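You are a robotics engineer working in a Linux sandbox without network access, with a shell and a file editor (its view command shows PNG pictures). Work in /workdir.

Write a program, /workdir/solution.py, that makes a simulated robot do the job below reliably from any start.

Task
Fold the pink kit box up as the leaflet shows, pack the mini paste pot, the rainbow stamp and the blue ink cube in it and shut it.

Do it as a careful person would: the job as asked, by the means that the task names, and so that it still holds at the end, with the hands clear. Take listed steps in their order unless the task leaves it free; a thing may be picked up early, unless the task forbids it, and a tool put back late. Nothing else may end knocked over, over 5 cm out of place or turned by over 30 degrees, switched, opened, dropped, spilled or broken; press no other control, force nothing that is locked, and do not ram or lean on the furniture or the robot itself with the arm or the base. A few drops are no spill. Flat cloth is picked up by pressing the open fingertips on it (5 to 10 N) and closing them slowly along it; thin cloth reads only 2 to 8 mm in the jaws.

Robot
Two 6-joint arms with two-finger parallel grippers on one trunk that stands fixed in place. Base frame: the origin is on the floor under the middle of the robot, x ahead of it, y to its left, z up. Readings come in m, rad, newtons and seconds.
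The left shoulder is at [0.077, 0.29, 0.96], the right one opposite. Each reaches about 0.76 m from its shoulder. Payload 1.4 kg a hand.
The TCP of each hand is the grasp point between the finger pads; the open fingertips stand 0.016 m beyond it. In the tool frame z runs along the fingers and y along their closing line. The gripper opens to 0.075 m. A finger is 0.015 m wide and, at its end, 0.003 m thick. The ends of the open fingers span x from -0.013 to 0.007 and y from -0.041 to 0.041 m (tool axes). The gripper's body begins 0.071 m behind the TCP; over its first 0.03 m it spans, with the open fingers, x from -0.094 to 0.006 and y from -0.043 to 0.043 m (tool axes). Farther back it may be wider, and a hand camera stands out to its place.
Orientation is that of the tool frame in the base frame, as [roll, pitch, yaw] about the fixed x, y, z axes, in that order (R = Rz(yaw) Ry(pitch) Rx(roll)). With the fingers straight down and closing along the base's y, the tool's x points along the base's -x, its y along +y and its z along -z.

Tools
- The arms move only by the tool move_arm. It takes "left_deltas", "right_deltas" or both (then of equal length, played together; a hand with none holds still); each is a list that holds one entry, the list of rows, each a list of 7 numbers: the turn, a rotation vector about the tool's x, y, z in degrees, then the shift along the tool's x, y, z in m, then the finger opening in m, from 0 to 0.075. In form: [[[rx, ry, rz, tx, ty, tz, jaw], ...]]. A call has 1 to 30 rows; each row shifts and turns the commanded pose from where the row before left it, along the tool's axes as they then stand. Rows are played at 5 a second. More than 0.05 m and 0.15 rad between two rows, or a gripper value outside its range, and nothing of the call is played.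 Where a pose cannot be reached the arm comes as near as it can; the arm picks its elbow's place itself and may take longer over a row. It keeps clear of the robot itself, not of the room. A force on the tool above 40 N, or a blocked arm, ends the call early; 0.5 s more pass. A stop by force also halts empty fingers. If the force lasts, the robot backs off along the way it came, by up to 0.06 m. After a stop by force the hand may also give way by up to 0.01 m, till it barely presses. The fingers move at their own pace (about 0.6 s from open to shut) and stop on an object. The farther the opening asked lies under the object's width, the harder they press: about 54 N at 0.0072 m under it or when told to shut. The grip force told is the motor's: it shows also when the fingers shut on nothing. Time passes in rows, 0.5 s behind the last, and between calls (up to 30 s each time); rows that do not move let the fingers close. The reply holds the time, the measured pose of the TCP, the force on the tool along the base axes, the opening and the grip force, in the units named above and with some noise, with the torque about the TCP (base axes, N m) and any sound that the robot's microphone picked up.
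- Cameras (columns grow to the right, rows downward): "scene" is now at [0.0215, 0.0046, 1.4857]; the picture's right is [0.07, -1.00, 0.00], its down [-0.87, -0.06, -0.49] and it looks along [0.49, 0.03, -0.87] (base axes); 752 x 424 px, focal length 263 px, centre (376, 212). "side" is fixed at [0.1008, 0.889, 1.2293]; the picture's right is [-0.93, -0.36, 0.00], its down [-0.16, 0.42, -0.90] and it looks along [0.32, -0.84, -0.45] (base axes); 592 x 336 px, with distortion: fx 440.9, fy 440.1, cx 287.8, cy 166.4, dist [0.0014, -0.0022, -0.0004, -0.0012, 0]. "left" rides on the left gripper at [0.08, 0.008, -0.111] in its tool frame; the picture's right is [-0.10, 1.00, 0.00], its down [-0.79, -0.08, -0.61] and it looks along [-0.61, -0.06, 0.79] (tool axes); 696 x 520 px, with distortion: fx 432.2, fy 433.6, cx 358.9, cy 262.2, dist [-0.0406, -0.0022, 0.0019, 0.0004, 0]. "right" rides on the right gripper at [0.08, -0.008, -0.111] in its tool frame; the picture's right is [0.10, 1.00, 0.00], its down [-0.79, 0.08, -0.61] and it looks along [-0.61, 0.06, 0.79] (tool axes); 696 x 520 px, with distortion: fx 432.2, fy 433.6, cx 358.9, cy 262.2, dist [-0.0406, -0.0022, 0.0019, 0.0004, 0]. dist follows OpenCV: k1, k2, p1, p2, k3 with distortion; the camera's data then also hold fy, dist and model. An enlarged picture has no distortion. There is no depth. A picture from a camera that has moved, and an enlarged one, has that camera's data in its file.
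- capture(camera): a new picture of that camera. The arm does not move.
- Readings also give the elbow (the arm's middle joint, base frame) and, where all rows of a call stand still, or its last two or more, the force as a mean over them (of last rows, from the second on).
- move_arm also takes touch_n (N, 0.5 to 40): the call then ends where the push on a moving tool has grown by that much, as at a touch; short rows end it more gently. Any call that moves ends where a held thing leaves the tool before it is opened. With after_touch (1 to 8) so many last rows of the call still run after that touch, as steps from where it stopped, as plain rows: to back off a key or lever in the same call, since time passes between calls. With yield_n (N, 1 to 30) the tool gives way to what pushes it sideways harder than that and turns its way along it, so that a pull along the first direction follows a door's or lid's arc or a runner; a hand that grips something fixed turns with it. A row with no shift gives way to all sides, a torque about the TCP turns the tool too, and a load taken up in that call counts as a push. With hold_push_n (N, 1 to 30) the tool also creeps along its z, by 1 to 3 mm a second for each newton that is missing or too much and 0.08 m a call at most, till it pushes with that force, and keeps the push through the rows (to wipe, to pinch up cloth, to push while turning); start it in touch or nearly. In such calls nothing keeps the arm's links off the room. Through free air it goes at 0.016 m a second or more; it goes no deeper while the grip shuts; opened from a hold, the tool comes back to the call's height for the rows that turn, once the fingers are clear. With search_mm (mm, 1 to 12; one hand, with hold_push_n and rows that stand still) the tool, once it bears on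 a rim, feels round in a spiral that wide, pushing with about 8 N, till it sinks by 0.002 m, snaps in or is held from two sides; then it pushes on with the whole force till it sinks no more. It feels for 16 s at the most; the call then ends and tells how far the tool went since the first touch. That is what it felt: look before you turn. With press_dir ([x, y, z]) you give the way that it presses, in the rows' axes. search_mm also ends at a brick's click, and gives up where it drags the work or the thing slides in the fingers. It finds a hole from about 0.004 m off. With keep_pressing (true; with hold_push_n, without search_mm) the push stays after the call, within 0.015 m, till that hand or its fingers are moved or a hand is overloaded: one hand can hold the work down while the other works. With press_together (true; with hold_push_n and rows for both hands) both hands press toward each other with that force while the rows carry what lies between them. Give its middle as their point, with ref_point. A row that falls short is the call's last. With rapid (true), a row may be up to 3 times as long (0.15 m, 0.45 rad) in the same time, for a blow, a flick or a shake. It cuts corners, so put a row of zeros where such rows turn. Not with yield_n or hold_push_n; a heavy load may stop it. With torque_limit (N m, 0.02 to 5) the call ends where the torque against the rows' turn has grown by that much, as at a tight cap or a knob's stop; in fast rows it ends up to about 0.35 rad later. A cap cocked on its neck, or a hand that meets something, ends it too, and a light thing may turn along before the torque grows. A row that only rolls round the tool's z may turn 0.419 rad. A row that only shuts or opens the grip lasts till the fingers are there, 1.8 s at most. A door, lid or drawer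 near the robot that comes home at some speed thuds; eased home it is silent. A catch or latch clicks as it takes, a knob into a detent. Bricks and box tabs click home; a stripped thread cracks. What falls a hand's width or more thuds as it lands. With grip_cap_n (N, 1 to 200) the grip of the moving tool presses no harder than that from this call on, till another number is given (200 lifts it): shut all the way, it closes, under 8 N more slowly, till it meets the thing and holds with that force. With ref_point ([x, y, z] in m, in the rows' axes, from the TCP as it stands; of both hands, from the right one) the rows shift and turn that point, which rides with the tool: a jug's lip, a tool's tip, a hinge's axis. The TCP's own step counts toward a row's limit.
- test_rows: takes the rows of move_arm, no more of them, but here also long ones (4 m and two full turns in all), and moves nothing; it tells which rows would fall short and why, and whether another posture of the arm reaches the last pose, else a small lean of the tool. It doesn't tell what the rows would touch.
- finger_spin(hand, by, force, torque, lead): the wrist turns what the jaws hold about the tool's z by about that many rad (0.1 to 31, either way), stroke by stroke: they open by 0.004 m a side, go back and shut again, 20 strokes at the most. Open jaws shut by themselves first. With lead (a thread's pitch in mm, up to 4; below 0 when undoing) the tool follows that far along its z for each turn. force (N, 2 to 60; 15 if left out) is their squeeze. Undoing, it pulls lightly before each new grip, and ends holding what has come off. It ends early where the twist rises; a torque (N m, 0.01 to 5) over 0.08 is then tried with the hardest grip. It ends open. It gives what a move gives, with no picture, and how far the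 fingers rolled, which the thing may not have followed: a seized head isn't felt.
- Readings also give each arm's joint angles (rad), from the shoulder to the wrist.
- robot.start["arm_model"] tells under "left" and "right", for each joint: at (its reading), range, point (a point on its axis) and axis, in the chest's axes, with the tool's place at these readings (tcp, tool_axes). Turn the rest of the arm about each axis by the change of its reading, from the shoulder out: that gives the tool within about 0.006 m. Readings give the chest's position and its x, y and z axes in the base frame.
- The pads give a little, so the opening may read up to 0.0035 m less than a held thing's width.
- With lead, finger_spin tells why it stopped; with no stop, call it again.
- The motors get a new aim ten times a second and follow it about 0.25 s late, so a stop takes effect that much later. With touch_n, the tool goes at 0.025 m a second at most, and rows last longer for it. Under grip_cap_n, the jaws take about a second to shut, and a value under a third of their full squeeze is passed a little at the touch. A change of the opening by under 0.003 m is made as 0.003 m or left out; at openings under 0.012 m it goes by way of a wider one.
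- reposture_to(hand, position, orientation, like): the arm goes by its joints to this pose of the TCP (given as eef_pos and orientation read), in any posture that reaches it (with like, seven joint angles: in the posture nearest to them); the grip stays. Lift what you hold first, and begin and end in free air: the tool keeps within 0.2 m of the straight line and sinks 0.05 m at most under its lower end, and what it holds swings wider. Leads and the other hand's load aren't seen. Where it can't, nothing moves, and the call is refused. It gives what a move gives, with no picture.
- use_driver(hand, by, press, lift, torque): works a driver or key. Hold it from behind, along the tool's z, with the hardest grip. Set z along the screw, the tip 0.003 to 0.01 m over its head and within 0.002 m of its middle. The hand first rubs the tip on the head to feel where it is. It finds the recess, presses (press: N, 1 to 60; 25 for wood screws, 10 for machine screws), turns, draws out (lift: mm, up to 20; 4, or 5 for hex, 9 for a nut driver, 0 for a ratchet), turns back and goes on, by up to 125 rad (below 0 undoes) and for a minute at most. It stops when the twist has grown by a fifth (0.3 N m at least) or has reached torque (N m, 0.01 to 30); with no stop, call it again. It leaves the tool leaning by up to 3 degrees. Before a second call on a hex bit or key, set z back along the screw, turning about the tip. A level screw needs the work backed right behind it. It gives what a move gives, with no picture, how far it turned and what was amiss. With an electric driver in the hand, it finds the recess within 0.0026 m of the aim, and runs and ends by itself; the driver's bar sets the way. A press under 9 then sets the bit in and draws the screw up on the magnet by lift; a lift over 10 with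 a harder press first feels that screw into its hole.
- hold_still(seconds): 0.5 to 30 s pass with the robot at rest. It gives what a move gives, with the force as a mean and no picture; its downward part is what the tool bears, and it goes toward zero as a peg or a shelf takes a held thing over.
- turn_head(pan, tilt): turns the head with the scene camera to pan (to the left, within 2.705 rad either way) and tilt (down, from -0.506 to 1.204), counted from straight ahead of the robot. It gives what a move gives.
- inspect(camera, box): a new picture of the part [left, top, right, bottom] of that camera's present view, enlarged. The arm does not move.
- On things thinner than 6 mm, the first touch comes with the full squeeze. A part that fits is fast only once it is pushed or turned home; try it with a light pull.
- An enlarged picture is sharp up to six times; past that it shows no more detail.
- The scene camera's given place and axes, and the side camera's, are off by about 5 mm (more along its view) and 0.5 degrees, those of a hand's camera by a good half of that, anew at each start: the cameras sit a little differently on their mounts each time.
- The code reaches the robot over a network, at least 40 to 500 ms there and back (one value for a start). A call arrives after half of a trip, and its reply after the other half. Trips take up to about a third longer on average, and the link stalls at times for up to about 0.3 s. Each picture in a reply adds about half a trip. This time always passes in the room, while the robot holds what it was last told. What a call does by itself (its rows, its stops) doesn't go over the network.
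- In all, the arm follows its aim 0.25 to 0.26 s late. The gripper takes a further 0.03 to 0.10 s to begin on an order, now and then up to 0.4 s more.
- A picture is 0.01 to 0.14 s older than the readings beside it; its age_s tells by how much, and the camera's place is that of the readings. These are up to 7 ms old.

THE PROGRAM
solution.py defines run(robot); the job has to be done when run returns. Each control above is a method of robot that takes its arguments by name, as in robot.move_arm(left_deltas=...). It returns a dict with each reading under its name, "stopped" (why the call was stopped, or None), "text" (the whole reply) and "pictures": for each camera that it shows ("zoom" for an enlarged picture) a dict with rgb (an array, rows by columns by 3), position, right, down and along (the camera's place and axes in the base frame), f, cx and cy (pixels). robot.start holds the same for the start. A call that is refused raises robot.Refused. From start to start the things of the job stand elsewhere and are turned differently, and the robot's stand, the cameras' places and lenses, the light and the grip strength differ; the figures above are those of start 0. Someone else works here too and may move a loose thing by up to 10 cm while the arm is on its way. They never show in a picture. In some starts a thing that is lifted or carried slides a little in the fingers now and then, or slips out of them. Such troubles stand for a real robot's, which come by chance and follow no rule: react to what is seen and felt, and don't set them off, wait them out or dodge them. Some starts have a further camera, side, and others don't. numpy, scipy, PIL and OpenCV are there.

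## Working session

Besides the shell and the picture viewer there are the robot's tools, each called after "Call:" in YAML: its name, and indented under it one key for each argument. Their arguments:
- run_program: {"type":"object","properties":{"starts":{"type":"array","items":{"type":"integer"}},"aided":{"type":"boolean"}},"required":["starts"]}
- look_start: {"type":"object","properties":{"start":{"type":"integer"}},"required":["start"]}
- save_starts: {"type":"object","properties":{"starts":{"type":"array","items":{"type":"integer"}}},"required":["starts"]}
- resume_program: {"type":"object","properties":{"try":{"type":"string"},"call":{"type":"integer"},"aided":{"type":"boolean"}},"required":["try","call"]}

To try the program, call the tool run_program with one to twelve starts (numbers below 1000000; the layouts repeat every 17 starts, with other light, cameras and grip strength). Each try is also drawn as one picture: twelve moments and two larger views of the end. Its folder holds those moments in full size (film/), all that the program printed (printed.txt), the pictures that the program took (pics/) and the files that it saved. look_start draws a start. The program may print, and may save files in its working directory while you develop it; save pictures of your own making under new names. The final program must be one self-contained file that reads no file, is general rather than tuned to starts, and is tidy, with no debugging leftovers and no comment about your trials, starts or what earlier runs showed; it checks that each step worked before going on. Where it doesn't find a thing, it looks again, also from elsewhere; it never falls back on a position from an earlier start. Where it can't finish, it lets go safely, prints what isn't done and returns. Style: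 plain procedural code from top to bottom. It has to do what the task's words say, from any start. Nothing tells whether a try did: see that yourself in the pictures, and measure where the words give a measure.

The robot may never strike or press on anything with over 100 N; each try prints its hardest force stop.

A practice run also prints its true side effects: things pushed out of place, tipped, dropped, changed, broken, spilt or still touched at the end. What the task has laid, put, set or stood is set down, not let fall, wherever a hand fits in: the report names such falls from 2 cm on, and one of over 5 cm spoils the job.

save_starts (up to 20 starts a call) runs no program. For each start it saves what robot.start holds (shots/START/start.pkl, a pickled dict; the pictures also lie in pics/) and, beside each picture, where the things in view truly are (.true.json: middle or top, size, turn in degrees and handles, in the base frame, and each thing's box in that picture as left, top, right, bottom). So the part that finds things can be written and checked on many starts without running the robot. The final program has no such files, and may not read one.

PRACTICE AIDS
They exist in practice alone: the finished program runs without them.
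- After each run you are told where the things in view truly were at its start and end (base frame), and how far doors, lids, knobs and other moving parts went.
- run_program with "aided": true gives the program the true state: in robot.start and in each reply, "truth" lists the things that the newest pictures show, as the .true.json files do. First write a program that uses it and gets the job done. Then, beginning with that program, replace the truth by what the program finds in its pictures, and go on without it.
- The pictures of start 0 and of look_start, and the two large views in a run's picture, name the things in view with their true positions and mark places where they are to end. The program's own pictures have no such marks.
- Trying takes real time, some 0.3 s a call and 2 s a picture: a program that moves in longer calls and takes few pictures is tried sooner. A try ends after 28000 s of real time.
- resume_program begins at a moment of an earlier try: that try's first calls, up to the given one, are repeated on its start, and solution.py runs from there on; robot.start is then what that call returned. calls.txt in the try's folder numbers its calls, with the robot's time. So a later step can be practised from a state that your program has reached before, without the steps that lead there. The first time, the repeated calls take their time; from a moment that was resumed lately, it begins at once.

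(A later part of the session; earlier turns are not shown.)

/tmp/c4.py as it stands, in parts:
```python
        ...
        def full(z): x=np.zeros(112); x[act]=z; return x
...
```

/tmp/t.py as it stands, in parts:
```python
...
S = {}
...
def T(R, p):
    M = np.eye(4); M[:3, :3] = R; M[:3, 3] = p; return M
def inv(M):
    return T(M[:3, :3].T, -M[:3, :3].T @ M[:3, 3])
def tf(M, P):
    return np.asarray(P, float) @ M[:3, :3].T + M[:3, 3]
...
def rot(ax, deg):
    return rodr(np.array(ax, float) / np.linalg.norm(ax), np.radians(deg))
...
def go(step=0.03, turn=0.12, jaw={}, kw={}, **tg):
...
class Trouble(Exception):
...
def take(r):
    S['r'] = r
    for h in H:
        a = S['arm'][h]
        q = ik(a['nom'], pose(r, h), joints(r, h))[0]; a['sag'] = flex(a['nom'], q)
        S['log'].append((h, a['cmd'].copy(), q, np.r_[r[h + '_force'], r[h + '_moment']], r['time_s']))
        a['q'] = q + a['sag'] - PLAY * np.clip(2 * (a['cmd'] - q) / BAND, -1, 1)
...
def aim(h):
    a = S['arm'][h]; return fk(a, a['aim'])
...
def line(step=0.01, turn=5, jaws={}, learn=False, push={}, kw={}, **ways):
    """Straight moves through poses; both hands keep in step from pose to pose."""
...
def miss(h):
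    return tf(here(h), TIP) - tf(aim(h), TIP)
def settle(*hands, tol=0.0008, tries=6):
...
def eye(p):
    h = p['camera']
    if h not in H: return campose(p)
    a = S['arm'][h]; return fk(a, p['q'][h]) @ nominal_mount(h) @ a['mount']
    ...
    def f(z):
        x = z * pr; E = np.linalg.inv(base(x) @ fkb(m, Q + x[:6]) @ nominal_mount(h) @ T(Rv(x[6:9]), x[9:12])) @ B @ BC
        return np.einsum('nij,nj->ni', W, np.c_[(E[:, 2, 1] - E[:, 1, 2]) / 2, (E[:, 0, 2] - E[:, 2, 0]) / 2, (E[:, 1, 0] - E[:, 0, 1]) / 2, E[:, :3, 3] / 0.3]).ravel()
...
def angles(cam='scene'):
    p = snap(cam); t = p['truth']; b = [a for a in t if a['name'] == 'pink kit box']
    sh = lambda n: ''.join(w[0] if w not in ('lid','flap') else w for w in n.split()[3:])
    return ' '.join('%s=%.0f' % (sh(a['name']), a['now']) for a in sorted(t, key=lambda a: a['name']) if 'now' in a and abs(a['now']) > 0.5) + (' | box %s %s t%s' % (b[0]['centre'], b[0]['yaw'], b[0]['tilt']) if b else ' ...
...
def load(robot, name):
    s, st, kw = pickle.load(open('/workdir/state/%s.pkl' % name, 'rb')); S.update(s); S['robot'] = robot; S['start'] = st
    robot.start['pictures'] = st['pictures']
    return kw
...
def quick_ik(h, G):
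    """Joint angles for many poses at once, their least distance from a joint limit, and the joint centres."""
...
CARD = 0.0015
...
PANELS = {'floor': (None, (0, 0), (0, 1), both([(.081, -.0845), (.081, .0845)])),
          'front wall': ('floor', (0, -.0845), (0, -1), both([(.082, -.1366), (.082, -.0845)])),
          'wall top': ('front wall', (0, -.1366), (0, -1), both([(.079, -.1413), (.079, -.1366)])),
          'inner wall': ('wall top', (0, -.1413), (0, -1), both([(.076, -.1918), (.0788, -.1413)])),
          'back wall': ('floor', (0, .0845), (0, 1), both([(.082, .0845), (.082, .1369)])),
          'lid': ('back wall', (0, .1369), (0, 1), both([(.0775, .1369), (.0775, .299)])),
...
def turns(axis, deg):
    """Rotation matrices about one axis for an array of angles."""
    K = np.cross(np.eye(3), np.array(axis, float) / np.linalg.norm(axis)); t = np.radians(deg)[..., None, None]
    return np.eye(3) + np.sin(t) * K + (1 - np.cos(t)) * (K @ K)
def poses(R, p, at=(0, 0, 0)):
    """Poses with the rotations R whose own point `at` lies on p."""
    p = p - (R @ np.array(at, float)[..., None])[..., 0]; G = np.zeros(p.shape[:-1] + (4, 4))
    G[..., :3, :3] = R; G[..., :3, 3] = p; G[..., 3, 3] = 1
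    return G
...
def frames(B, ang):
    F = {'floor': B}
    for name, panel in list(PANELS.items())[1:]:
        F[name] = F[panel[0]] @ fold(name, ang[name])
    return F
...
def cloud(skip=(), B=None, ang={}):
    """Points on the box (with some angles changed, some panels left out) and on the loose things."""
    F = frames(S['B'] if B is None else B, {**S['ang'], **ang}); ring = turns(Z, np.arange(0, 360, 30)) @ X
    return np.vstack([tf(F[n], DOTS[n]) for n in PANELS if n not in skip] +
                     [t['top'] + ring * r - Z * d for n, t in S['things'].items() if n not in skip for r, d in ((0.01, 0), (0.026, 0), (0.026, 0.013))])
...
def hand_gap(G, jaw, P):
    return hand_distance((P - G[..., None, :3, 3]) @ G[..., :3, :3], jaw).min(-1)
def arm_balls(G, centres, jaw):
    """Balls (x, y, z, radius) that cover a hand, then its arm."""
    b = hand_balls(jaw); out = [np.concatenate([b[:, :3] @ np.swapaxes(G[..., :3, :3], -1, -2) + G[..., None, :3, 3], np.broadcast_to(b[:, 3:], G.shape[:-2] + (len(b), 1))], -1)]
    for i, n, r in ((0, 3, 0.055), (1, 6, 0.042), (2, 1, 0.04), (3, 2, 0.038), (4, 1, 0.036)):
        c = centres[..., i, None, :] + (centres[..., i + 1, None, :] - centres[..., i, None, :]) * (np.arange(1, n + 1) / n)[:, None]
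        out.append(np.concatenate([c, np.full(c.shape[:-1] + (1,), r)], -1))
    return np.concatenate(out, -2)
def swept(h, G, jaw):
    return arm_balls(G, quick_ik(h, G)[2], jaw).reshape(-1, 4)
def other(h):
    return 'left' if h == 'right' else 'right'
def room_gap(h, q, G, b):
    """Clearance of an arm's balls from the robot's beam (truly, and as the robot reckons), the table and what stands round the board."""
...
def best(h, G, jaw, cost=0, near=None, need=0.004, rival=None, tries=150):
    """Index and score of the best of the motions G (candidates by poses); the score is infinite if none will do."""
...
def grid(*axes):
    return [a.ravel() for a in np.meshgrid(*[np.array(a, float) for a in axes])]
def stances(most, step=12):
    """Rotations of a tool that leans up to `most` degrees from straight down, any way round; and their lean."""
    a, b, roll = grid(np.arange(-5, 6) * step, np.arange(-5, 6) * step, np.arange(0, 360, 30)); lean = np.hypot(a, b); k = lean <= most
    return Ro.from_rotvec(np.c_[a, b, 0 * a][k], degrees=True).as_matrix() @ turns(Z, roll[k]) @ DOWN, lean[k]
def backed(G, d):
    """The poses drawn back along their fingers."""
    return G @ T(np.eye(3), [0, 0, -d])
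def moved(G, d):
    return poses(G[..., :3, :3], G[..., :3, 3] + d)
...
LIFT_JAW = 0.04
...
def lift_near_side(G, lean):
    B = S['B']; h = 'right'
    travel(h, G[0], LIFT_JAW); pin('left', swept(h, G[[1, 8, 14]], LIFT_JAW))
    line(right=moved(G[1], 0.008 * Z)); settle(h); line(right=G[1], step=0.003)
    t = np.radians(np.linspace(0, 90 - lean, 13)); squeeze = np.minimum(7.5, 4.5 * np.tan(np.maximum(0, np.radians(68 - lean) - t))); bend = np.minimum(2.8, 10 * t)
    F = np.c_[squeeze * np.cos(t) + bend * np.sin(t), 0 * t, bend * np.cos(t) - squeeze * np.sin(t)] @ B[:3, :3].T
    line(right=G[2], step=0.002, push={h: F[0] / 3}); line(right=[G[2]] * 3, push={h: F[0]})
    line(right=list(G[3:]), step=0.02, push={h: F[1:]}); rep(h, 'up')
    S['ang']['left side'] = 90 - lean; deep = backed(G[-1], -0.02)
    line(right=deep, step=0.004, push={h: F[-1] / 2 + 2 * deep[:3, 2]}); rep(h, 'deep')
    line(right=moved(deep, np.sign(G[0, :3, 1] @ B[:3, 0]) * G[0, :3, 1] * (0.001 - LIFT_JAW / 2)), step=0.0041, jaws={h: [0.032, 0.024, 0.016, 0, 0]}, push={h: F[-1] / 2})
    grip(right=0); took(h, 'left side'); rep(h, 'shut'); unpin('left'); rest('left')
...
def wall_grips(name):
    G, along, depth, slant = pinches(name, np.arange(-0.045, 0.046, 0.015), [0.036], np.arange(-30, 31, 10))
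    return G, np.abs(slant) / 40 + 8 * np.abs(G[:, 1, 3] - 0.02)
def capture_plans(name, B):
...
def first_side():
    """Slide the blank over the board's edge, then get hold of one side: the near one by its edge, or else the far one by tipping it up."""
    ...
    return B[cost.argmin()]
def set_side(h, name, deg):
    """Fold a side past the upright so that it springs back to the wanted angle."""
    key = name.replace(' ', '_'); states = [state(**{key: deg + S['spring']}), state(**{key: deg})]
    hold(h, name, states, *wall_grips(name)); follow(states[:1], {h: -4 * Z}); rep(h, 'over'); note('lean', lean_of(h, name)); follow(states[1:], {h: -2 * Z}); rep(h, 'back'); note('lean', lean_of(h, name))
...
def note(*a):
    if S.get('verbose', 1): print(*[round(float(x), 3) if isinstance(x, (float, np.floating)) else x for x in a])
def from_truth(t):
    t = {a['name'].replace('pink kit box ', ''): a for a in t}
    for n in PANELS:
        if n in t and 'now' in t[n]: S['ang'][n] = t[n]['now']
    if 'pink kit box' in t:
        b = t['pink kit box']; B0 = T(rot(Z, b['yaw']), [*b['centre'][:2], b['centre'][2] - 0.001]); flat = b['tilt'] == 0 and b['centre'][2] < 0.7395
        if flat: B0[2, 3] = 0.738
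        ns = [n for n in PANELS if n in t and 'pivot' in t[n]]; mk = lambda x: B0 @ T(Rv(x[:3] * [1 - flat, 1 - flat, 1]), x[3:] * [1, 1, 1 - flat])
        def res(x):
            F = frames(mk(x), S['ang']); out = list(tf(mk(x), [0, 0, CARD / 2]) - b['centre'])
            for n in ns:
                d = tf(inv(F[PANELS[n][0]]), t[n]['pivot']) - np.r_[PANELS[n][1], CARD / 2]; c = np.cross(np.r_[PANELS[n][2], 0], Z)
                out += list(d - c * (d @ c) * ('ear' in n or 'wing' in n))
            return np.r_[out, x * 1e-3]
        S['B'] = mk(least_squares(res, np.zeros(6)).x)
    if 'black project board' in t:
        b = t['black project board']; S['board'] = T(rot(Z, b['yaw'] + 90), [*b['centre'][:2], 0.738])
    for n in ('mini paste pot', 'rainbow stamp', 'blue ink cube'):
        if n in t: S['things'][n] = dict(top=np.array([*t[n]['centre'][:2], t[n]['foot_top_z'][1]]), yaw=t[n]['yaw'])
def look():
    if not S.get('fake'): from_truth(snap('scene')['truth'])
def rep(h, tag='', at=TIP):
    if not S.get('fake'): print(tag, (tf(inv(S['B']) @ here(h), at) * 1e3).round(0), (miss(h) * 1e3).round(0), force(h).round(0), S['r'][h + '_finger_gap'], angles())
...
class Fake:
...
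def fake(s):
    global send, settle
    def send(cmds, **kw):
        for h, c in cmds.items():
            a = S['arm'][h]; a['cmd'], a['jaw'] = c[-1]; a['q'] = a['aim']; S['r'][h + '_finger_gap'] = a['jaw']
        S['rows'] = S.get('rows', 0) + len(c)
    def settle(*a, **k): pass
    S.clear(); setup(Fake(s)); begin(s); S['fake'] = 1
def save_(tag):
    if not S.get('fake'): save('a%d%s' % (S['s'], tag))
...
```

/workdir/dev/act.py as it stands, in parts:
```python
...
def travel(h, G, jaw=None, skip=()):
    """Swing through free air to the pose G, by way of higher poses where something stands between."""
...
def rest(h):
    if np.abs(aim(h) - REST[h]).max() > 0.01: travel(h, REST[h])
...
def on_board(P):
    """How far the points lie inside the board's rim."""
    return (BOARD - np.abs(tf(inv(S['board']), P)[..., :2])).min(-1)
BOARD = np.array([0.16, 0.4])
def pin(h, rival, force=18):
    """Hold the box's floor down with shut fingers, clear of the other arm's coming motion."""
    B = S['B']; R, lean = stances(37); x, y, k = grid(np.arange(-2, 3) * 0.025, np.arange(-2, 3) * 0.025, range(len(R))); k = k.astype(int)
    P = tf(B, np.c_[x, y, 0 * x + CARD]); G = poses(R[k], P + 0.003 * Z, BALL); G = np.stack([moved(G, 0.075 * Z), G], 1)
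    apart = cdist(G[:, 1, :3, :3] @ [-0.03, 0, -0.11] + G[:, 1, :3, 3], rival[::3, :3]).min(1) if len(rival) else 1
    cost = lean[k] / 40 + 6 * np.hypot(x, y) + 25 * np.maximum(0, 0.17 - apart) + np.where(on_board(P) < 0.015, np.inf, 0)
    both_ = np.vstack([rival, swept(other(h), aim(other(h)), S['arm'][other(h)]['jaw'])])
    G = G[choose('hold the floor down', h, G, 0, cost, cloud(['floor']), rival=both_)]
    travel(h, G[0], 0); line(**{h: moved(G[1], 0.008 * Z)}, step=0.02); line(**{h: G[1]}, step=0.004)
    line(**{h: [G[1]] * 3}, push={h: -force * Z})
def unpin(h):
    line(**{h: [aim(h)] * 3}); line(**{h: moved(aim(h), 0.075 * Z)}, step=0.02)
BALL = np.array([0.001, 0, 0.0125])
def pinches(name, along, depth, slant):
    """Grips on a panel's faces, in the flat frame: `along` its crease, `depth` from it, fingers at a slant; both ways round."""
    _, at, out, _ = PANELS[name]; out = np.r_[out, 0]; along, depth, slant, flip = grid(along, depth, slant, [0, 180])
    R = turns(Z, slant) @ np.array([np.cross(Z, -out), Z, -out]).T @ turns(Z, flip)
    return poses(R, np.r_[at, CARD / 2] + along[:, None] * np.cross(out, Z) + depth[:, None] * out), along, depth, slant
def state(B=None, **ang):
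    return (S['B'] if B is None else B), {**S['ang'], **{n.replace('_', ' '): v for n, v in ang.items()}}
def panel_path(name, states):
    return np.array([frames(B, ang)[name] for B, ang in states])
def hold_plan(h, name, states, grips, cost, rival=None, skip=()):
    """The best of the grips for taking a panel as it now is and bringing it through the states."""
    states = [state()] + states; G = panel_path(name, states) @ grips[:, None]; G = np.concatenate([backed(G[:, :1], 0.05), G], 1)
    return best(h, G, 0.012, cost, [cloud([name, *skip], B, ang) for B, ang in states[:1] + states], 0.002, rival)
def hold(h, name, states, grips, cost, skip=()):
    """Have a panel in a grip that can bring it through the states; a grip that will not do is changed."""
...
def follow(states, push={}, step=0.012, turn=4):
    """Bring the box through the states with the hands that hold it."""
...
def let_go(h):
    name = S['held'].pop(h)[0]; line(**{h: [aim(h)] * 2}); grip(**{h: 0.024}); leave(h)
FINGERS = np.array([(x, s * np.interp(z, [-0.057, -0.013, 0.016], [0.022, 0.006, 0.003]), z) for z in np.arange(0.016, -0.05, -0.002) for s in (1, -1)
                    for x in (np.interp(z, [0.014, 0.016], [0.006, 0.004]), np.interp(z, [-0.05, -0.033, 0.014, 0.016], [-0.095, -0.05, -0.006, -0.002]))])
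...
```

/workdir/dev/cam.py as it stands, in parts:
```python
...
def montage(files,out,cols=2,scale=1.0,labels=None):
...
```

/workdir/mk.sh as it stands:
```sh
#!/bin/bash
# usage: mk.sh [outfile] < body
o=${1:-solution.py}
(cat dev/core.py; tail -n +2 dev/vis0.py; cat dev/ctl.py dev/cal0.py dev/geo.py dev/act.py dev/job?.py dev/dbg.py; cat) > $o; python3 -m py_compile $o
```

```bash
cd /workdir && cp -r dev dev_ctx3 && python3 - <<'E'
import re
s=open('dev/act.py').read()
a=s.index('def pin(h'); b=s.index('def unpin')
s=s[:a]+'''def crease(name):
    """A point on a panel's crease, the way out from it, the way along it, and the panel's width; all in the flat frame."""
    _, at, out, shape = PANELS[name]; width = ((np.array(shape) - at) @ out).max(); out = np.r_[out, 0]
    return np.r_[at, CARD / 2], out, np.cross(out, Z), width
def pin_plan(h, name, rival, states=()):
    """Where shut fingers best hold a flat panel down, clear of the other arm's coming motion."""
    R, lean = stances(37); at, out, along, _ = crease(name)
    s, r, k = grid(np.arange(-2, 3) * 0.025, np.arange(-2, 3) * 0.025 if name == 'floor' else [0.02, 0.028], range(len(R))); k = k.astype(int)
    P = tf(panel_path(name, [state()])[0], at + s[:, None] * along + r[:, None] * out + CARD / 2 * Z); G = poses(R[k], P + 0.003 * Z, BALL); G = np.stack([moved(G, 0.075 * Z), G], 1)
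    apart = cdist(G[:, 1, :3, :3] @ [-0.03, 0, -0.11] + G[:, 1, :3, 3], rival[::3, :3]).min(1) if len(rival) else 1
    cost = lean[k] / 40 + 6 * np.hypot(s, r) + 25 * np.maximum(0, 0.17 - apart) + np.where(on_board(P) < 0.012, np.inf, 0)
    i, score = best(h, G, 0, cost, [cloud([name]), np.vstack([cloud([name], *s) for s in [state(), *states]])], rival=rival)
    return G[i], score
def pin(h, G, force=16):
    travel(h, G[0], 0); line(**{h: moved(G[1], 0.008 * Z)}, step=0.02); line(**{h: G[1]}, step=0.004)
    line(**{h: [G[1]] * 3}, push={h: -force * Z})
'''+s[b:]
s=s.replace('''def state(B=None, **ang):
    return (S['B'] if B is None else B), {**S['ang'], **{n.replace('_', ' '): v for n, v in ang.items()}}''','''def state(B=None, ang={}):
    return (S['B'] if B is None else B), {**S['ang'], **ang}''')
s=s.replace('''    _, at, out, _ = PANELS[name]; out = np.r_[out, 0]; along, depth, slant, flip = grid(along, depth, slant, [0, 180])
    R = turns(Z, slant) @ np.array([np.cross(Z, -out), Z, -out]).T @ turns(Z, flip)
    return poses(R, np.r_[at, CARD / 2] + along[:, None] * np.cross(out, Z) + depth[:, None] * out), along, depth, slant''','''    at, out, axis, _ = crease(name); along, depth, slant, flip = grid(along, depth, slant, [0, 180])
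    R = turns(Z, slant) @ np.array([axis, Z, -out]).T @ turns(Z, flip)
    return poses(R, at + along[:, None] * axis + depth[:, None] * out), along, depth, slant''')
s=s[:s.index('FINGERS = ')]
s+='''def dwell(seconds):
    if not S.get('fake'): take(S['robot'].hold_still(seconds=seconds)); S['calls'] += 1
def bear(h, push, way):
    """Add to a hand's push until its fingertip has truly come as far along `way` as it is aimed."""
    for _ in range(4):
        short = -miss(h) @ way
        if abs(short) < 0.001: break
        push = push + way * np.clip(200 * short + 0.5 * np.sign(short), -2, 2); line(**{h: [aim(h)] * 2}, push={h: push})
    return push
KEPT = 0.58
def spring(name, deg, kept=0.52):
    """The moment with which a crease resists being folded to these angles."""
    at, _, axis, _ = crease(name)
    return 0.7 * np.ptp(np.array(PANELS[name][3]) @ axis[:2]) * np.radians(deg - np.maximum(S['ang'][name], kept * deg))
def unit(v):
    return v / np.maximum(1e-9, np.linalg.norm(v, axis=-1, keepdims=True))
def dot(a, b):
    return (a * b).sum(-1, keepdims=True)
def sweep_plans(name, end):
    """Motions in which shut fingers come down beside a panel and push it round to `end`: first by its edge, then by its face."""
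    at, out, axis, width = crease(name); deg = np.linspace(S['ang'][name], end, 9); states = [state(ang={name: a}) for a in deg]; F = panel_path(name, states)
    R, lean = stances(37); ear = 'ear' in name; upper = np.sign(F[0, 2, :3] @ axis)
    s, k = grid([0.006 * upper] if ear else np.arange(-1, 2) * 0.015 + (0.012 * out[0] if 'wing' in name else 0) * -1 if 'side' not in name else np.arange(-3, 4) * 0.02, range(len(R))); k = k.astype(int); R, lean = R[k], lean[k]
    edge = np.einsum('sij,nj->nsi', F[:, :3, :3], at + width * out + s[:, None] * axis) + F[:, :3, 3]
    u, n, axis = F[:, :3, :3] @ out, F[:, :3, 2], F[0, :3, :3] @ axis; up = -R[:, None, :, 2]; rides = (dot(up, n) > 0) & (not ear)
    shaft = np.where(rides, unit(up - axis * dot(up, axis)), u); way = np.cross(axis, shaft)
    ball = edge - (0.018 if ear else 0.012) * shaft - (0.005 if ear else 0.004) * way
    ball[..., 2] = np.maximum(ball[..., 2], S['B'][2, 3] + 0.0065)
    start = ball[:, :1] - 0.012 * unit(way[:, :1] * [1, 1, 0])
    G = poses(R[:, None], np.concatenate([start + 0.05 * up, start, ball], 1), BALL)
    slope = np.maximum(0, -dot(R[:, None, :, 0], way)[..., 0]); steep = np.degrees(np.arccos(dot(way, n)[..., 0].clip(-1, 1)))
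    cost = lean / 40 + 4 * np.abs(s) + np.maximum(0, steep.max(1) - 55) / 12 + np.where(slope.max(1) > 0.2, np.inf, 5 * slope.max(1))
    if ear: cost = cost + 5 * np.maximum(0, dot(up, n)[..., 0]).max(1)
    lever = dot(np.where(rides, edge, ball) - tf(F[0], at), np.cross(way, axis))
    return G, cost, way * (spring(name, deg)[:, None] / np.maximum(lever, 0.025)), way, states
def sweep(name, end, seconds):
    """Fold a panel well past its place and keep it there a while, as the other hand holds the floor down."""
    G, cost, push, way, states = sweep_plans(name, end); some = [0, 1, 4, 7, 10]; found = (np.inf,)
    near = [cloud()] * 2 + [cloud([name], *states[j - 2]) for j in some[2:]]
    for h in H:
        side = np.maximum(0, (S['B'][1, 3] - (G[:, 6] @ [-0.03, 0, -0.13, 1])[:, 1]) * (1 if h == 'left' else -1) + 0.06)
        i, score = best(h, G[:, some], 0, cost + 8 * side, near, 0.002, rival=[], tries=30)
        if score >= found[0]: continue
        P, more = pin_plan(other(h), 'floor', swept(h, G[i, some], 0), states[-1:])
        if score + more < found[0]: found = (score + more, h, i, P)
    if found[0] == np.inf: raise Trouble('the hands find no way to fold the ' + name)
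    score, h, i, P = found; G, push, g = G[i], push[i], other(h); note('sweep', name, h, score)
    if S.get('dry'): S['ang'][name] = KEPT * end; return
    rest(g); travel(h, G[0], 0); pin(g, P)
    line(**{h: G[1]}); settle(h, tol=0.0015); line(**{h: list(G[2:])}, step=1, push={h: push}); rep(h, 'end')
    bear(h, push[-1], way[i, -1]); rep(h, 'borne'); dwell(seconds)
    back = [j for j in range(7, -1, -1) if states[j + 1][1][name] > KEPT * end - 8]
    line(**{h: list(G[2:][back])}, step=1, push={h: push[back] * np.linspace(0.7, 0, len(back))[:, None]})
    S['ang'][name] = KEPT * end; line(**{h: backed(aim(h), 0.045)}, step=0.015); unpin(g); rest(h); rest(g); rep(h, 'swept')
def raised(name, deg, wall):
    """The state in which a panel lies where it is and the rest of the box is turned up about its crease; a held side stays upright."""
    ang = {**S['ang'], name: deg}; B = frames(S['B'], S['ang'])[name] @ inv(frames(np.eye(4), ang)[name])
    if wall.endswith('side') and PANELS[name][2][0]: ang[wall] = 85 - deg
    return B, ang
def prefold(h, wall, name, deg=48):
    """Give a flat panel its first bend: one hand holds it down while the other lifts the rest of the box by a wall."""
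    g = other(h); kept = 0.53 * deg; states = [raised(name, a, wall) for a in np.linspace(S['ang'][name], deg, 7)]; grips, cost = wall_grips(wall)
    if S.get('dry'):
        i, score = hold_plan(h, wall, states[::3], grips, cost, []); more = pin_plan(g, name, swept(h, panel_path(wall, states[::3]) @ grips[i], 0), states[3::3])[1]
        note('prefold', name, score, more); S['ang'][name] = kept; return
    rest(g); hold(h, wall, states[::3], grips, cost)
    P, score = pin_plan(g, name, swept(h, panel_path(wall, states[::3]) @ S['held'][h][1], 0), states[3::3]); note('pin', name, score)
    if score == np.inf: raise Trouble('the %s hand finds no way to hold the %s down' % (g, name))
    pin(g, P); follow(states); rep(h, 'raised'); dwell(2)
    follow([s for s in states[-2::-1] if s[1][name] > kept] + [raised(name, kept, wall)]); unpin(g); rest(g)
    follow([(B, {**ang, name: kept}) for B, ang in states[::-1] if ang[name] < kept]); rep(h, 'down')
'''
open('dev/act.py','w').write(s)
s=open('dev/job1.py').read()
s=s.replace("pin('left', swept(h, G[[1, 8, 14]], LIFT_JAW))","pin('left', pin_plan('left', 'floor', swept(h, G[[0, 1, 8, 14]], LIFT_JAW))[0], 18)")
s=s[:s.index('def set_side')]
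s+='''def carry(h, wall, B):
    """Take the box by a wall and set it down at B."""
    ang = {wall: max(S['ang'][wall], 75)}
    states = [state(moved(S['B'], 0.008 * Z), ang), state(moved(B, 0.008 * Z), ang), state(B, ang)]
    hold(h, wall, states, *wall_grips(wall)); follow(states); rep(h, 'placed')
'''
s=s.replace('''    G, along, depth, slant = pinches(name, np.arange(-0.045, 0.046, 0.015), [0.036], np.arange(-30, 31, 10))
    return G, np.abs(slant) / 40 + 8 * np.abs(G[:, 1, 3] - 0.02)''','''    G, along, depth, slant = pinches(name, np.arange(-0.045, 0.046, 0.015), [0.036], np.arange(-40, 41, 10))
    if name == 'front wall': G = moved(G, 0.0023 * Z)
    return G, np.abs(slant) / 40 + 8 * np.abs(along)''')
open('dev/job1.py','w').write(s)
s=open('dev/dbg.py').read()
s=s.replace("t = {a['name'].replace('pink kit box ', ''): a for a in t}","t = {a['name'].replace('pink kit box ', '').replace('lid flap', 'flap'): a for a in t}")
open('dev/dbg.py','w').write(s)
E
./mk.sh /tmp/t.py <<'E'
import sys; sys.path.insert(0,'/workdir/dev')
for x,y,yaw in [(.36,.04,0),(.38,.04,0),(.40,.04,0),(.36,.1,0),(.38,.1,0),(.40,.1,0),(.38,.07,20)]:
    fake(5); S['things']={}; S['dry']=1; S['B']=T(rot(Z,yaw),[x,y,.738]); S['board']=T(rot(Z,yaw),[x,y,.738]); t=time.time(); print('--',x,y,yaw)
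    S['ang']['left side']=80
    def tr(f,*a):
        try: f(*a)
        except Trouble as e: print('NO',a)
    tr(prefold,'right','left side','right side'); S['ang']['left side']=40
    tr(sweep,'right side',138,8); tr(sweep,'left side',138,8); S['ang'].update({'left side':80,'right side':80})
    for n in ('left front ear','right front ear','left back ear','right back ear'): tr(sweep,n,138,4)
    print('%.0fs'%(time.time()-t))
E
python3 /tmp/t.py 2>&1 | tr '\n' ';' | sed 's/-- /\n/g; s/sweep //g; s/left/L/g; s/right/R/g'
```

```text
0.36 0.04 0;prefold R side 0.12 1.821;R side L 2.551;L side R 4.494;NO ('L front ear', 138, 4);R front ear R 1.386;L back ear L 3.289;R back ear L 1.691;2s;
0.38 0.04 0;prefold R side 0.24 1.34;R side L 2.91;L side R 4.488;NO ('L front ear', 138, 4);R front ear R 3.256;L back ear L 3.157;R back ear L 1.594;2s;
0.4 0.04 0;prefold R side 0.25 1.414;R side L 3.135;L side R 4.512;NO ('L front ear', 138, 4);R front ear R 2.321;L back ear L 3.06;R back ear L 3.17;2s;
0.36 0.1 0;prefold R side 0.25 2.095;R side L 2.548;L side R 3.517;NO ('L front ear', 138, 4);R front ear R 1.268;L back ear L 2.386;R back ear L 1.544;2s;
0.38 0.1 0;prefold R side 0.37 1.392;R side L 2.993;L side R 3.45;NO ('L front ear', 138, 4);R front ear R 2.321;L back ear L 1.827;R back ear L 3.246;2s;
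0.4 0.1 0;prefold R side 0.49 0.819;R side L 2.91;L side R 3.42;NO ('L front ear', 138, 4);R front ear R 2.321;L back ear L 1.677;R back ear L 3.246;2s;
0.38 0.07 20;prefold R side 0.246 0.781;R side L 1.953;L side L 3.582;L front ear R 2.213;R front ear R 3.206;L back ear L 5.724;R back ear L 1.583;2s;
```

```bash
cd /workdir && python3 - <<'E'
s=open('dev/act.py').read()
s=s.replace('''    ball = edge - (0.018 if ear else 0.012) * shaft - (0.005 if ear else 0.004) * way
''','''    slope = np.maximum(0, -dot(R[:, None, :, 0], way)); ball = edge - (0.018 if ear else 0.012) * shaft - (0.005 + 0.017 * slope * (rides | ear)) * way
''')
s=s.replace('''    slope = np.maximum(0, -dot(R[:, None, :, 0], way)[..., 0]); steep =''','''    steep =''')
s=s.replace("np.where(slope.max(1) > 0.2, np.inf, 5 * slope.max(1))","3 * slope.max((1, 2)) + 3 * slope[:, -1, 0]")
s=s.replace("[0.006 * upper] if ear","[0.007 * upper] if ear")
open('dev/act.py','w').write(s)
E
python3 - <<'E'
s=open('/tmp/t.py').read(); body=s[s.index("import sys; sys.path.insert(0,'/workdir/dev')\nfor x,y"):]
open('/tmp/body1.py','w').write(body)
E
./mk.sh /tmp/t.py < /tmp/body1.py;  python3 /tmp/t.py 2>&1 | tr '\n' ';' | sed 's/-- /\n/g; s/sweep //g; s/left/L/g; s/right/R/g'
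cat > /tmp/b.py <<'E'
def sides():
    h = first_side(); wall, free = ('left side', 'right side') if h == 'right' else ('right side', 'left side')
    carry(h, wall, T(np.eye(3), [.39, .09, .738])); prefold(h, wall, free)
    follow([state(ang={wall: 42})]); let_go(h); look(); rest(h); save_('pre')
    for n in (free, wall): sweep(n, 138, 8); look()
    save_('sides')
    for n in ('left front ear','right front ear','left back ear','right back ear'): sweep(n, 138, 4); look()
    save_('ears')
E
(cat /tmp/b.py; echo "import sys; sys.path.insert(0,'/workdir/dev'); fake(5); rest('left'); rest('right'); sides()") | ./mk.sh /tmp/t.py; echo; python3 /tmp/t.py 2>&1 | tr '\n' ';'
```

```text
0.36 0.04 0;prefold R side 0.12 1.821;R side L 2.536;L side R 4.491;L front ear R 3.426;R front ear R 1.399;L back ear L 3.637;R back ear L 1.818;2s;
0.38 0.04 0;prefold R side 0.24 1.34;R side L 2.893;L side R 4.445;L front ear R 2.725;R front ear R 3.227;L back ear L 3.142;R back ear L 1.664;2s;
0.4 0.04 0;prefold R side 0.25 1.414;R side L 2.94;L side R 2.715;L front ear R 2.973;R front ear R 2.317;L back ear L 3.142;R back ear L 4.17;2s;
0.36 0.1 0;prefold R side 0.25 2.095;R side L 2.481;L side R 3.512;L front ear R 3.719;R front ear R 1.266;L back ear L 2.392;R back ear L 1.623;2s;
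0.38 0.1 0;prefold R side 0.37 1.392;R side L 2.52;L side R 3.406;L front ear R 3.492;R front ear R 2.317;L back ear L 1.835;R back ear L 4.445;2s;
0.4 0.1 0;prefold R side 0.49 0.819;R side L 2.893;L side R 2.019;L front ear R 3.283;R front ear R 2.317;L back ear L 1.685;R back ear L 4.276;2s;
0.38 0.07 20;prefold R side 0.246 0.781;R side L 1.982;L side L 3.505;L front ear R 1.866;R front ear R 3.167;L back ear L 4.242;R back ear L 1.586;2s;
slide left 0.038 0.04 18.0 0.012;draw back right 0.00;hold right left side 0.37;pin right side 1.323;Traceback (most recent call last):;  File "/tmp/t.py", line 849, in <module>;    import sys; sys.path.insert(0,'/workdir/dev'); fake(5); rest('left'); rest('right'); sides();                                                                                         ~~~~~^^;  File "/tmp/t.py", line 844, in sides;    follow([state(ang={wall: 42})]); let_go(h); look(); rest(h); save_('pre');                                     ~~~~~~^^^;  File "/tmp/t.py", line 616, in let_go;    name = S['held'].pop(h)[0]; line(**{h: [aim(h)] * 2}); grip(**{h: 0.024}); leave(h);                                                                               ~~~~~^^^;  File "/tmp/t.py", line 556, in leave;    line(**{h: G[choose('draw back', h, G, jaw, cost, need=-0.01, near=near), -1]});                 ~~~~~~^^^^^^^^^^^^^^^^^^^^^^^^^^^^^^^^^^^^^^^^^^^^^^^^^^^^^;  File "/tmp/t.py", line 506, in choose;    if score == np.inf: raise Trouble('the %s hand finds no way to %s' % (h, what));                        ^^^^^^^^^^^^^^^^^^^^^^^^^^^^^^^^^^^^^^^^^^^^^^^^^^^^^^^^^^^;Trouble: the right hand finds no way to draw back;
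```

```bash
cd /workdir && cat >> dev/job1.py <<'E'
def bend(h, name, most):
    """Turn the held panel as far as the arm allows, bring it back to where it will stay, and let go."""
    for deg in range(most, 90, -6):
        if hold_plan(h, name, [state(ang={name: a}) for a in (90, deg)], S['held'][h][1][None], np.zeros(1))[1] < 6: break
    note('bend', deg); follow([state(ang={name: deg})], {h: -4 * Z}); dwell(8 if deg > 130 else 2)
    follow([state(ang={name: max(66, 0.55 * deg)})], {h: -2 * Z}); let_go(h); S['ang'][name] = 0.55 * deg
E
sed -i 's/follow(\[state(ang={wall: 42})\]); let_go(h); look()/bend(h, wall, 138); look()/' /tmp/b.py
(cat /tmp/b.py; echo "import sys; sys.path.insert(0,'/workdir/dev'); fake(5); rest('left'); rest('right'); sides()") | ./mk.sh /tmp/t.py; echo; python3 /tmp/t.py 2>&1 | tr '\n' ';'
(cat /tmp/b.py; cat <<'E'
def run(robot):
    load(robot,'a5cal'); S.update(s=5); look()
    try: sides()
    except Trouble as e: print('TROUBLE',e)
E
) | ./mk.sh
```

```text
slide left 0.038 0.04 18.0 0.012;draw back right 0.00;hold right left side 0.37;pin right side 1.323;bend 114;draw back right 0.00;sweep right side left 2.352;sweep left side right 2.169;sweep left front ear right 3.268;sweep right front ear right 2.316;sweep left back ear left 1.971;sweep right back ear left 4.243;
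```

Call:
resume_program:
  try: "028_start5"
  call: 37
  aided: true

```text
start 5: the program ran to its end; ended at 176 s after 51 calls; force stops 0; side effects: none; picture: runs/034_start5/film.png
truly, at the start (base frame, m): pink kit box middle [0.432, 0.108, 0.739], turned 0.0 degrees; mini paste pot middle [0.266, -0.178, 0.749], turned -130.0 degrees; pink kit box inside top [0.432, 0.11, 0.74], turned 0.0 degrees; rainbow stamp middle [0.534, -0.234, 0.749], turned 17.0 degrees; blue ink cube middle [0.327, -0.089, 0.748], turned 0.0 degrees; pink kit box left side middle [0.325, 0.108, 0.739], turned to -0.0 degrees (shut 90.0, open 0.0); pink kit box left back ear middle [0.324, 0.218, 0.739], turned to 0.0 degrees (shut 90.0, open 0.0); pink kit box left front ear middle [0.325, -0.004, 0.739], turned to -0.0 degrees (shut 90.0, open 0.0); black project board middle [0.437, 0.12, 0.734], turned -90.0 degrees; pink kit box back wall middle [0.431, 0.219, 0.739], turned to -0.0 degrees (shut 90.0, open 0.0); pink kit box front wall middle [0.432, -0.002, 0.739], turned to -0.0 degrees (shut 90.0, open 0.0); pink kit box inner wall middle [0.432, -0.059, 0.739], turned to -0.0 degrees (shut 90.0, open 0.0); pink kit box left lid wing middle [0.332, 0.329, 0.739], turned to 0.0 degrees (shut 90.0, open 0.0); pink kit box wall top middle [0.432, -0.031, 0.739], turned to -0.0 degrees (shut 90.0, open 0.0); pink kit box right side middle [0.539, 0.109, 0.739], turned to -0.0 degrees (shut 90.0, open 0.0); pink kit box lid middle [0.431, 0.326, 0.739], turned to 0.0 degrees (shut 90.0, open 0.0)
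truly, at the end (base frame, m): pink kit box middle [0.409, 0.091, 0.739], turned 2.0 degrees; mini paste pot middle [0.266, -0.178, 0.749], turned -130.0 degrees; pink kit box inside top [0.409, 0.092, 0.74], turned 2.0 degrees; rainbow stamp middle [0.534, -0.234, 0.749], turned 17.0 degrees; blue ink cube middle [0.297, -0.098, 0.748], turned 9.0 degrees; pink kit box left side middle [0.308, 0.088, 0.756], turned to 40.0 degrees (shut 90.0, open 0.0); pink kit box left back ear middle [0.305, 0.198, 0.756], turned to 0.0 degrees (shut 90.0, open 0.0); pink kit box left front ear middle [0.311, -0.023, 0.756], turned to -0.0 degrees (shut 90.0, open 0.0); black project board middle [0.437, 0.12, 0.734], turned -90.0 degrees; pink kit box back wall middle [0.406, 0.201, 0.739], turned to -0.1 degrees (shut 90.0, open 0.0); pink kit box front wall middle [0.412, -0.02, 0.739], turned to 0.2 degrees (shut 90.0, open 0.0); pink kit box wall top middle [0.413, -0.048, 0.739], turned to 0.0 degrees (shut 90.0, open 0.0); pink kit box inner wall middle [0.414, -0.076, 0.739], turned to 0.0 degrees (shut 90.0, open 0.0); pink kit box left lid wing middle [0.305, 0.309, 0.739], turned to 0.0 degrees (shut 90.0, open 0.0); pink kit box right side middle [0.516, 0.094, 0.74], turned to 1.2 degrees (shut 90.0, open 0.0); pink kit box lid middle [0.403, 0.308, 0.739], turned to 0.1 degrees (shut 90.0, open 0.0)
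truly, parts that move: pink kit box left side turns from 90 (shut) to 0 (open) degrees: -0 at the start, -0 to 74.3 on the way, 40 at the end; pink kit box left back ear turns from 90 (shut) to 0 (open) degrees: 0 at the start, 0 to 0 on the way, 0 at the end; pink kit box left front ear turns from 90 (shut) to 0 (open) degrees: -0 at the start, -0 to -0 on the way, -0 at the end; pink kit box back wall turns from 90 (shut) to 0 (open) degrees: -0 at the start, -0.4 to 0.2 on the way, -0.1 at the end; pink kit box front wall turns from 90 (shut) to 0 (open) degrees: -0 at the start, -0 to 0.3 on the way, 0.2 at the end; pink kit box inner wall turns from 90 (shut) to 0 (open) degrees: -0 at the start, -0 to -0 on the way, 0 at the end; pink kit box left lid wing turns from 90 (shut) to 0 (open) degrees: 0 at the start, 0 to 0 on the way, 0 at the end; pink kit box wall top turns from 90 (shut) to 0 (open) degrees: -0 at the start, -0 to -0 on the way, 0 at the end
slide left 0.038 0.04 24.0 0.012
up [-78.  -1.  54.] [ 1. -1.  3.] [3. 0. 0.] 0.0403 ls=70 | box [0.394, 0.108, 0.739] 1.0 t0
deep [-74.  -1.  27.] [-3. -1. -5.] [ 2. -0. -0.] 0.04 ls=63 | box [0.394, 0.108, 0.739] 1.0 t0
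shut [-87.  -2.  21.] [0. 0. 0.] [ 0. -0.  2.] 0.0012 ls=69 | box [0.394, 0.108, 0.739] 1.0 t0
placed [-86.  -2.  21.] [-1. -0. -0.] [ 0. -0. -1.] 0.0012 ls=74 rs=1 | box [0.391, 0.09, 0.739] 0.0 t0
draw back right 0.00
TROUBLE the right hand finds no grip on the left side
```

```bash
cd /workdir && ./mk.sh /tmp/t.py <<'E'
import sys; sys.path.insert(0,'/workdir/dev'); fake(5); rest('left'); rest('right')
h=first_side(); wall='left side'; carry(h, wall, T(np.eye(3), [.39, .09, .738]))
states = [state()]+[raised('right side', a, wall) for a in np.linspace(0, 48, 3)]
G=panel_path(wall,states)@S['held'][h][1]
q,room,c=quick_ik(h,G); print(np.degrees(q).round(),room); b=arm_balls(G,c,0.012); print(room_gap(h,q,G,b)); print([hand_gap(g,0.012,cloud([wall],*s)) for g,s in zip(G,states)], np.degrees(S['arm'][h]['rng']).round().T)
print(inv(S['B'])@G[0])
E
python3 /tmp/t.py
```

```text
slide left 0.038 0.04 18.0 0.012
[[ 66.  55.  71.  47. 104. -25.]
 [ 62.  60.  61.  57.  94. -28.]
 [ 61.  58.  49.  71.  94. -30.]
 [ 57.  70.  14.  93.  94. -33.]] [ 0.7079  0.5194  0.3    -0.3   ]
[0.0434 0.0467 0.0864 0.0659]
[np.float64(0.02626430389959994), np.float64(0.026264303899599977), np.float64(0.026264303899599977), np.float64(0.026264303899599988)] [[-148.  -88.    2.  -88.    2. -118.]
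 [ 173.  118.  175.   88.  178.  118.]]
[[-0.     -0.9659  0.2588 -0.0909]
 [-1.     -0.     -0.      0.001 ]
 [ 0.     -0.2588 -0.9659  0.0413]
 [ 0.      0.      0.      1.    ]]
```

```bash
cd /workdir && sed -i 's/ang\[wall\] = 85 - deg/ang[wall] = 75 - 0.8 * deg/' dev/act.py && sed -i 's/\[.39, .09, .738\]/[.39, .06, .738]/' /tmp/b.py &&
(cat /tmp/b.py; echo "import sys; sys.path.insert(0,'/workdir/dev'); fake(5); rest('left'); rest('right'); sides()") | ./mk.sh /tmp/t.py; echo; python3 /tmp/t.py 2>&1 | tr '\n' ';'
(cat /tmp/b.py; cat <<'E'
def run(robot):
    load(robot,'a5cal'); S.update(s=5); look()
    try: sides()
    except Trouble as e: print('TROUBLE',e)
E
) | ./mk.sh
```

```text
slide left 0.038 0.04 18.0 0.012;pin right side 3.057;bend 102;draw back right 0.00;sweep right side left 2.869;sweep left side right 2.588;sweep left front ear right 2.883;sweep right front ear right 2.316;sweep left back ear left 2.699;sweep right back ear left 4.168;
```

```bash
cd /workdir && ./mk.sh /tmp/t.py <<'E'
import sys; sys.path.insert(0,'/workdir/dev'); import shots, cam
ims=[]
for s in range(17):
    fake(s); im=np.full((400,280,3),255,np.uint8); f=lambda P:np.int32(np.c_[(np.array(P)[...,0]-0.05)*380,200-np.array(P)[...,1]*380+10])
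    cv2.fillPoly(im,[f(tf(S['board'],[[.16,.4,0],[.16,-.4,0],[-.16,-.4,0],[-.16,.4,0]]))],(190,190,190))
    for n in PANELS: cv2.polylines(im,[f(tf(S['B'],np.c_[PANELS[n][3],np.zeros(len(PANELS[n][3]))]))],True,(180,80,255))
    for n,t in S['things'].items(): cv2.circle(im,tuple(f([t['top']])[0].tolist()),8,{'m':(0,0,0),'r':(0,150,220),'b':(220,80,0)}[n[0]],-1)
    for y in (.3,-.3): cv2.circle(im,tuple(f([[.06,y]])[0].tolist()),int(.47*380),(0,170,0))
    cv2.line(im,tuple(f([[.15,.5]])[0].tolist()),tuple(f([[.15,-.5]])[0].tolist()),(0,0,0)); ims.append(im)
cam.montage(ims,'/tmp/a.png',6,1,[str(s) for s in range(17)])
E
python3 /tmp/t.py
```

```text
(no output)
```

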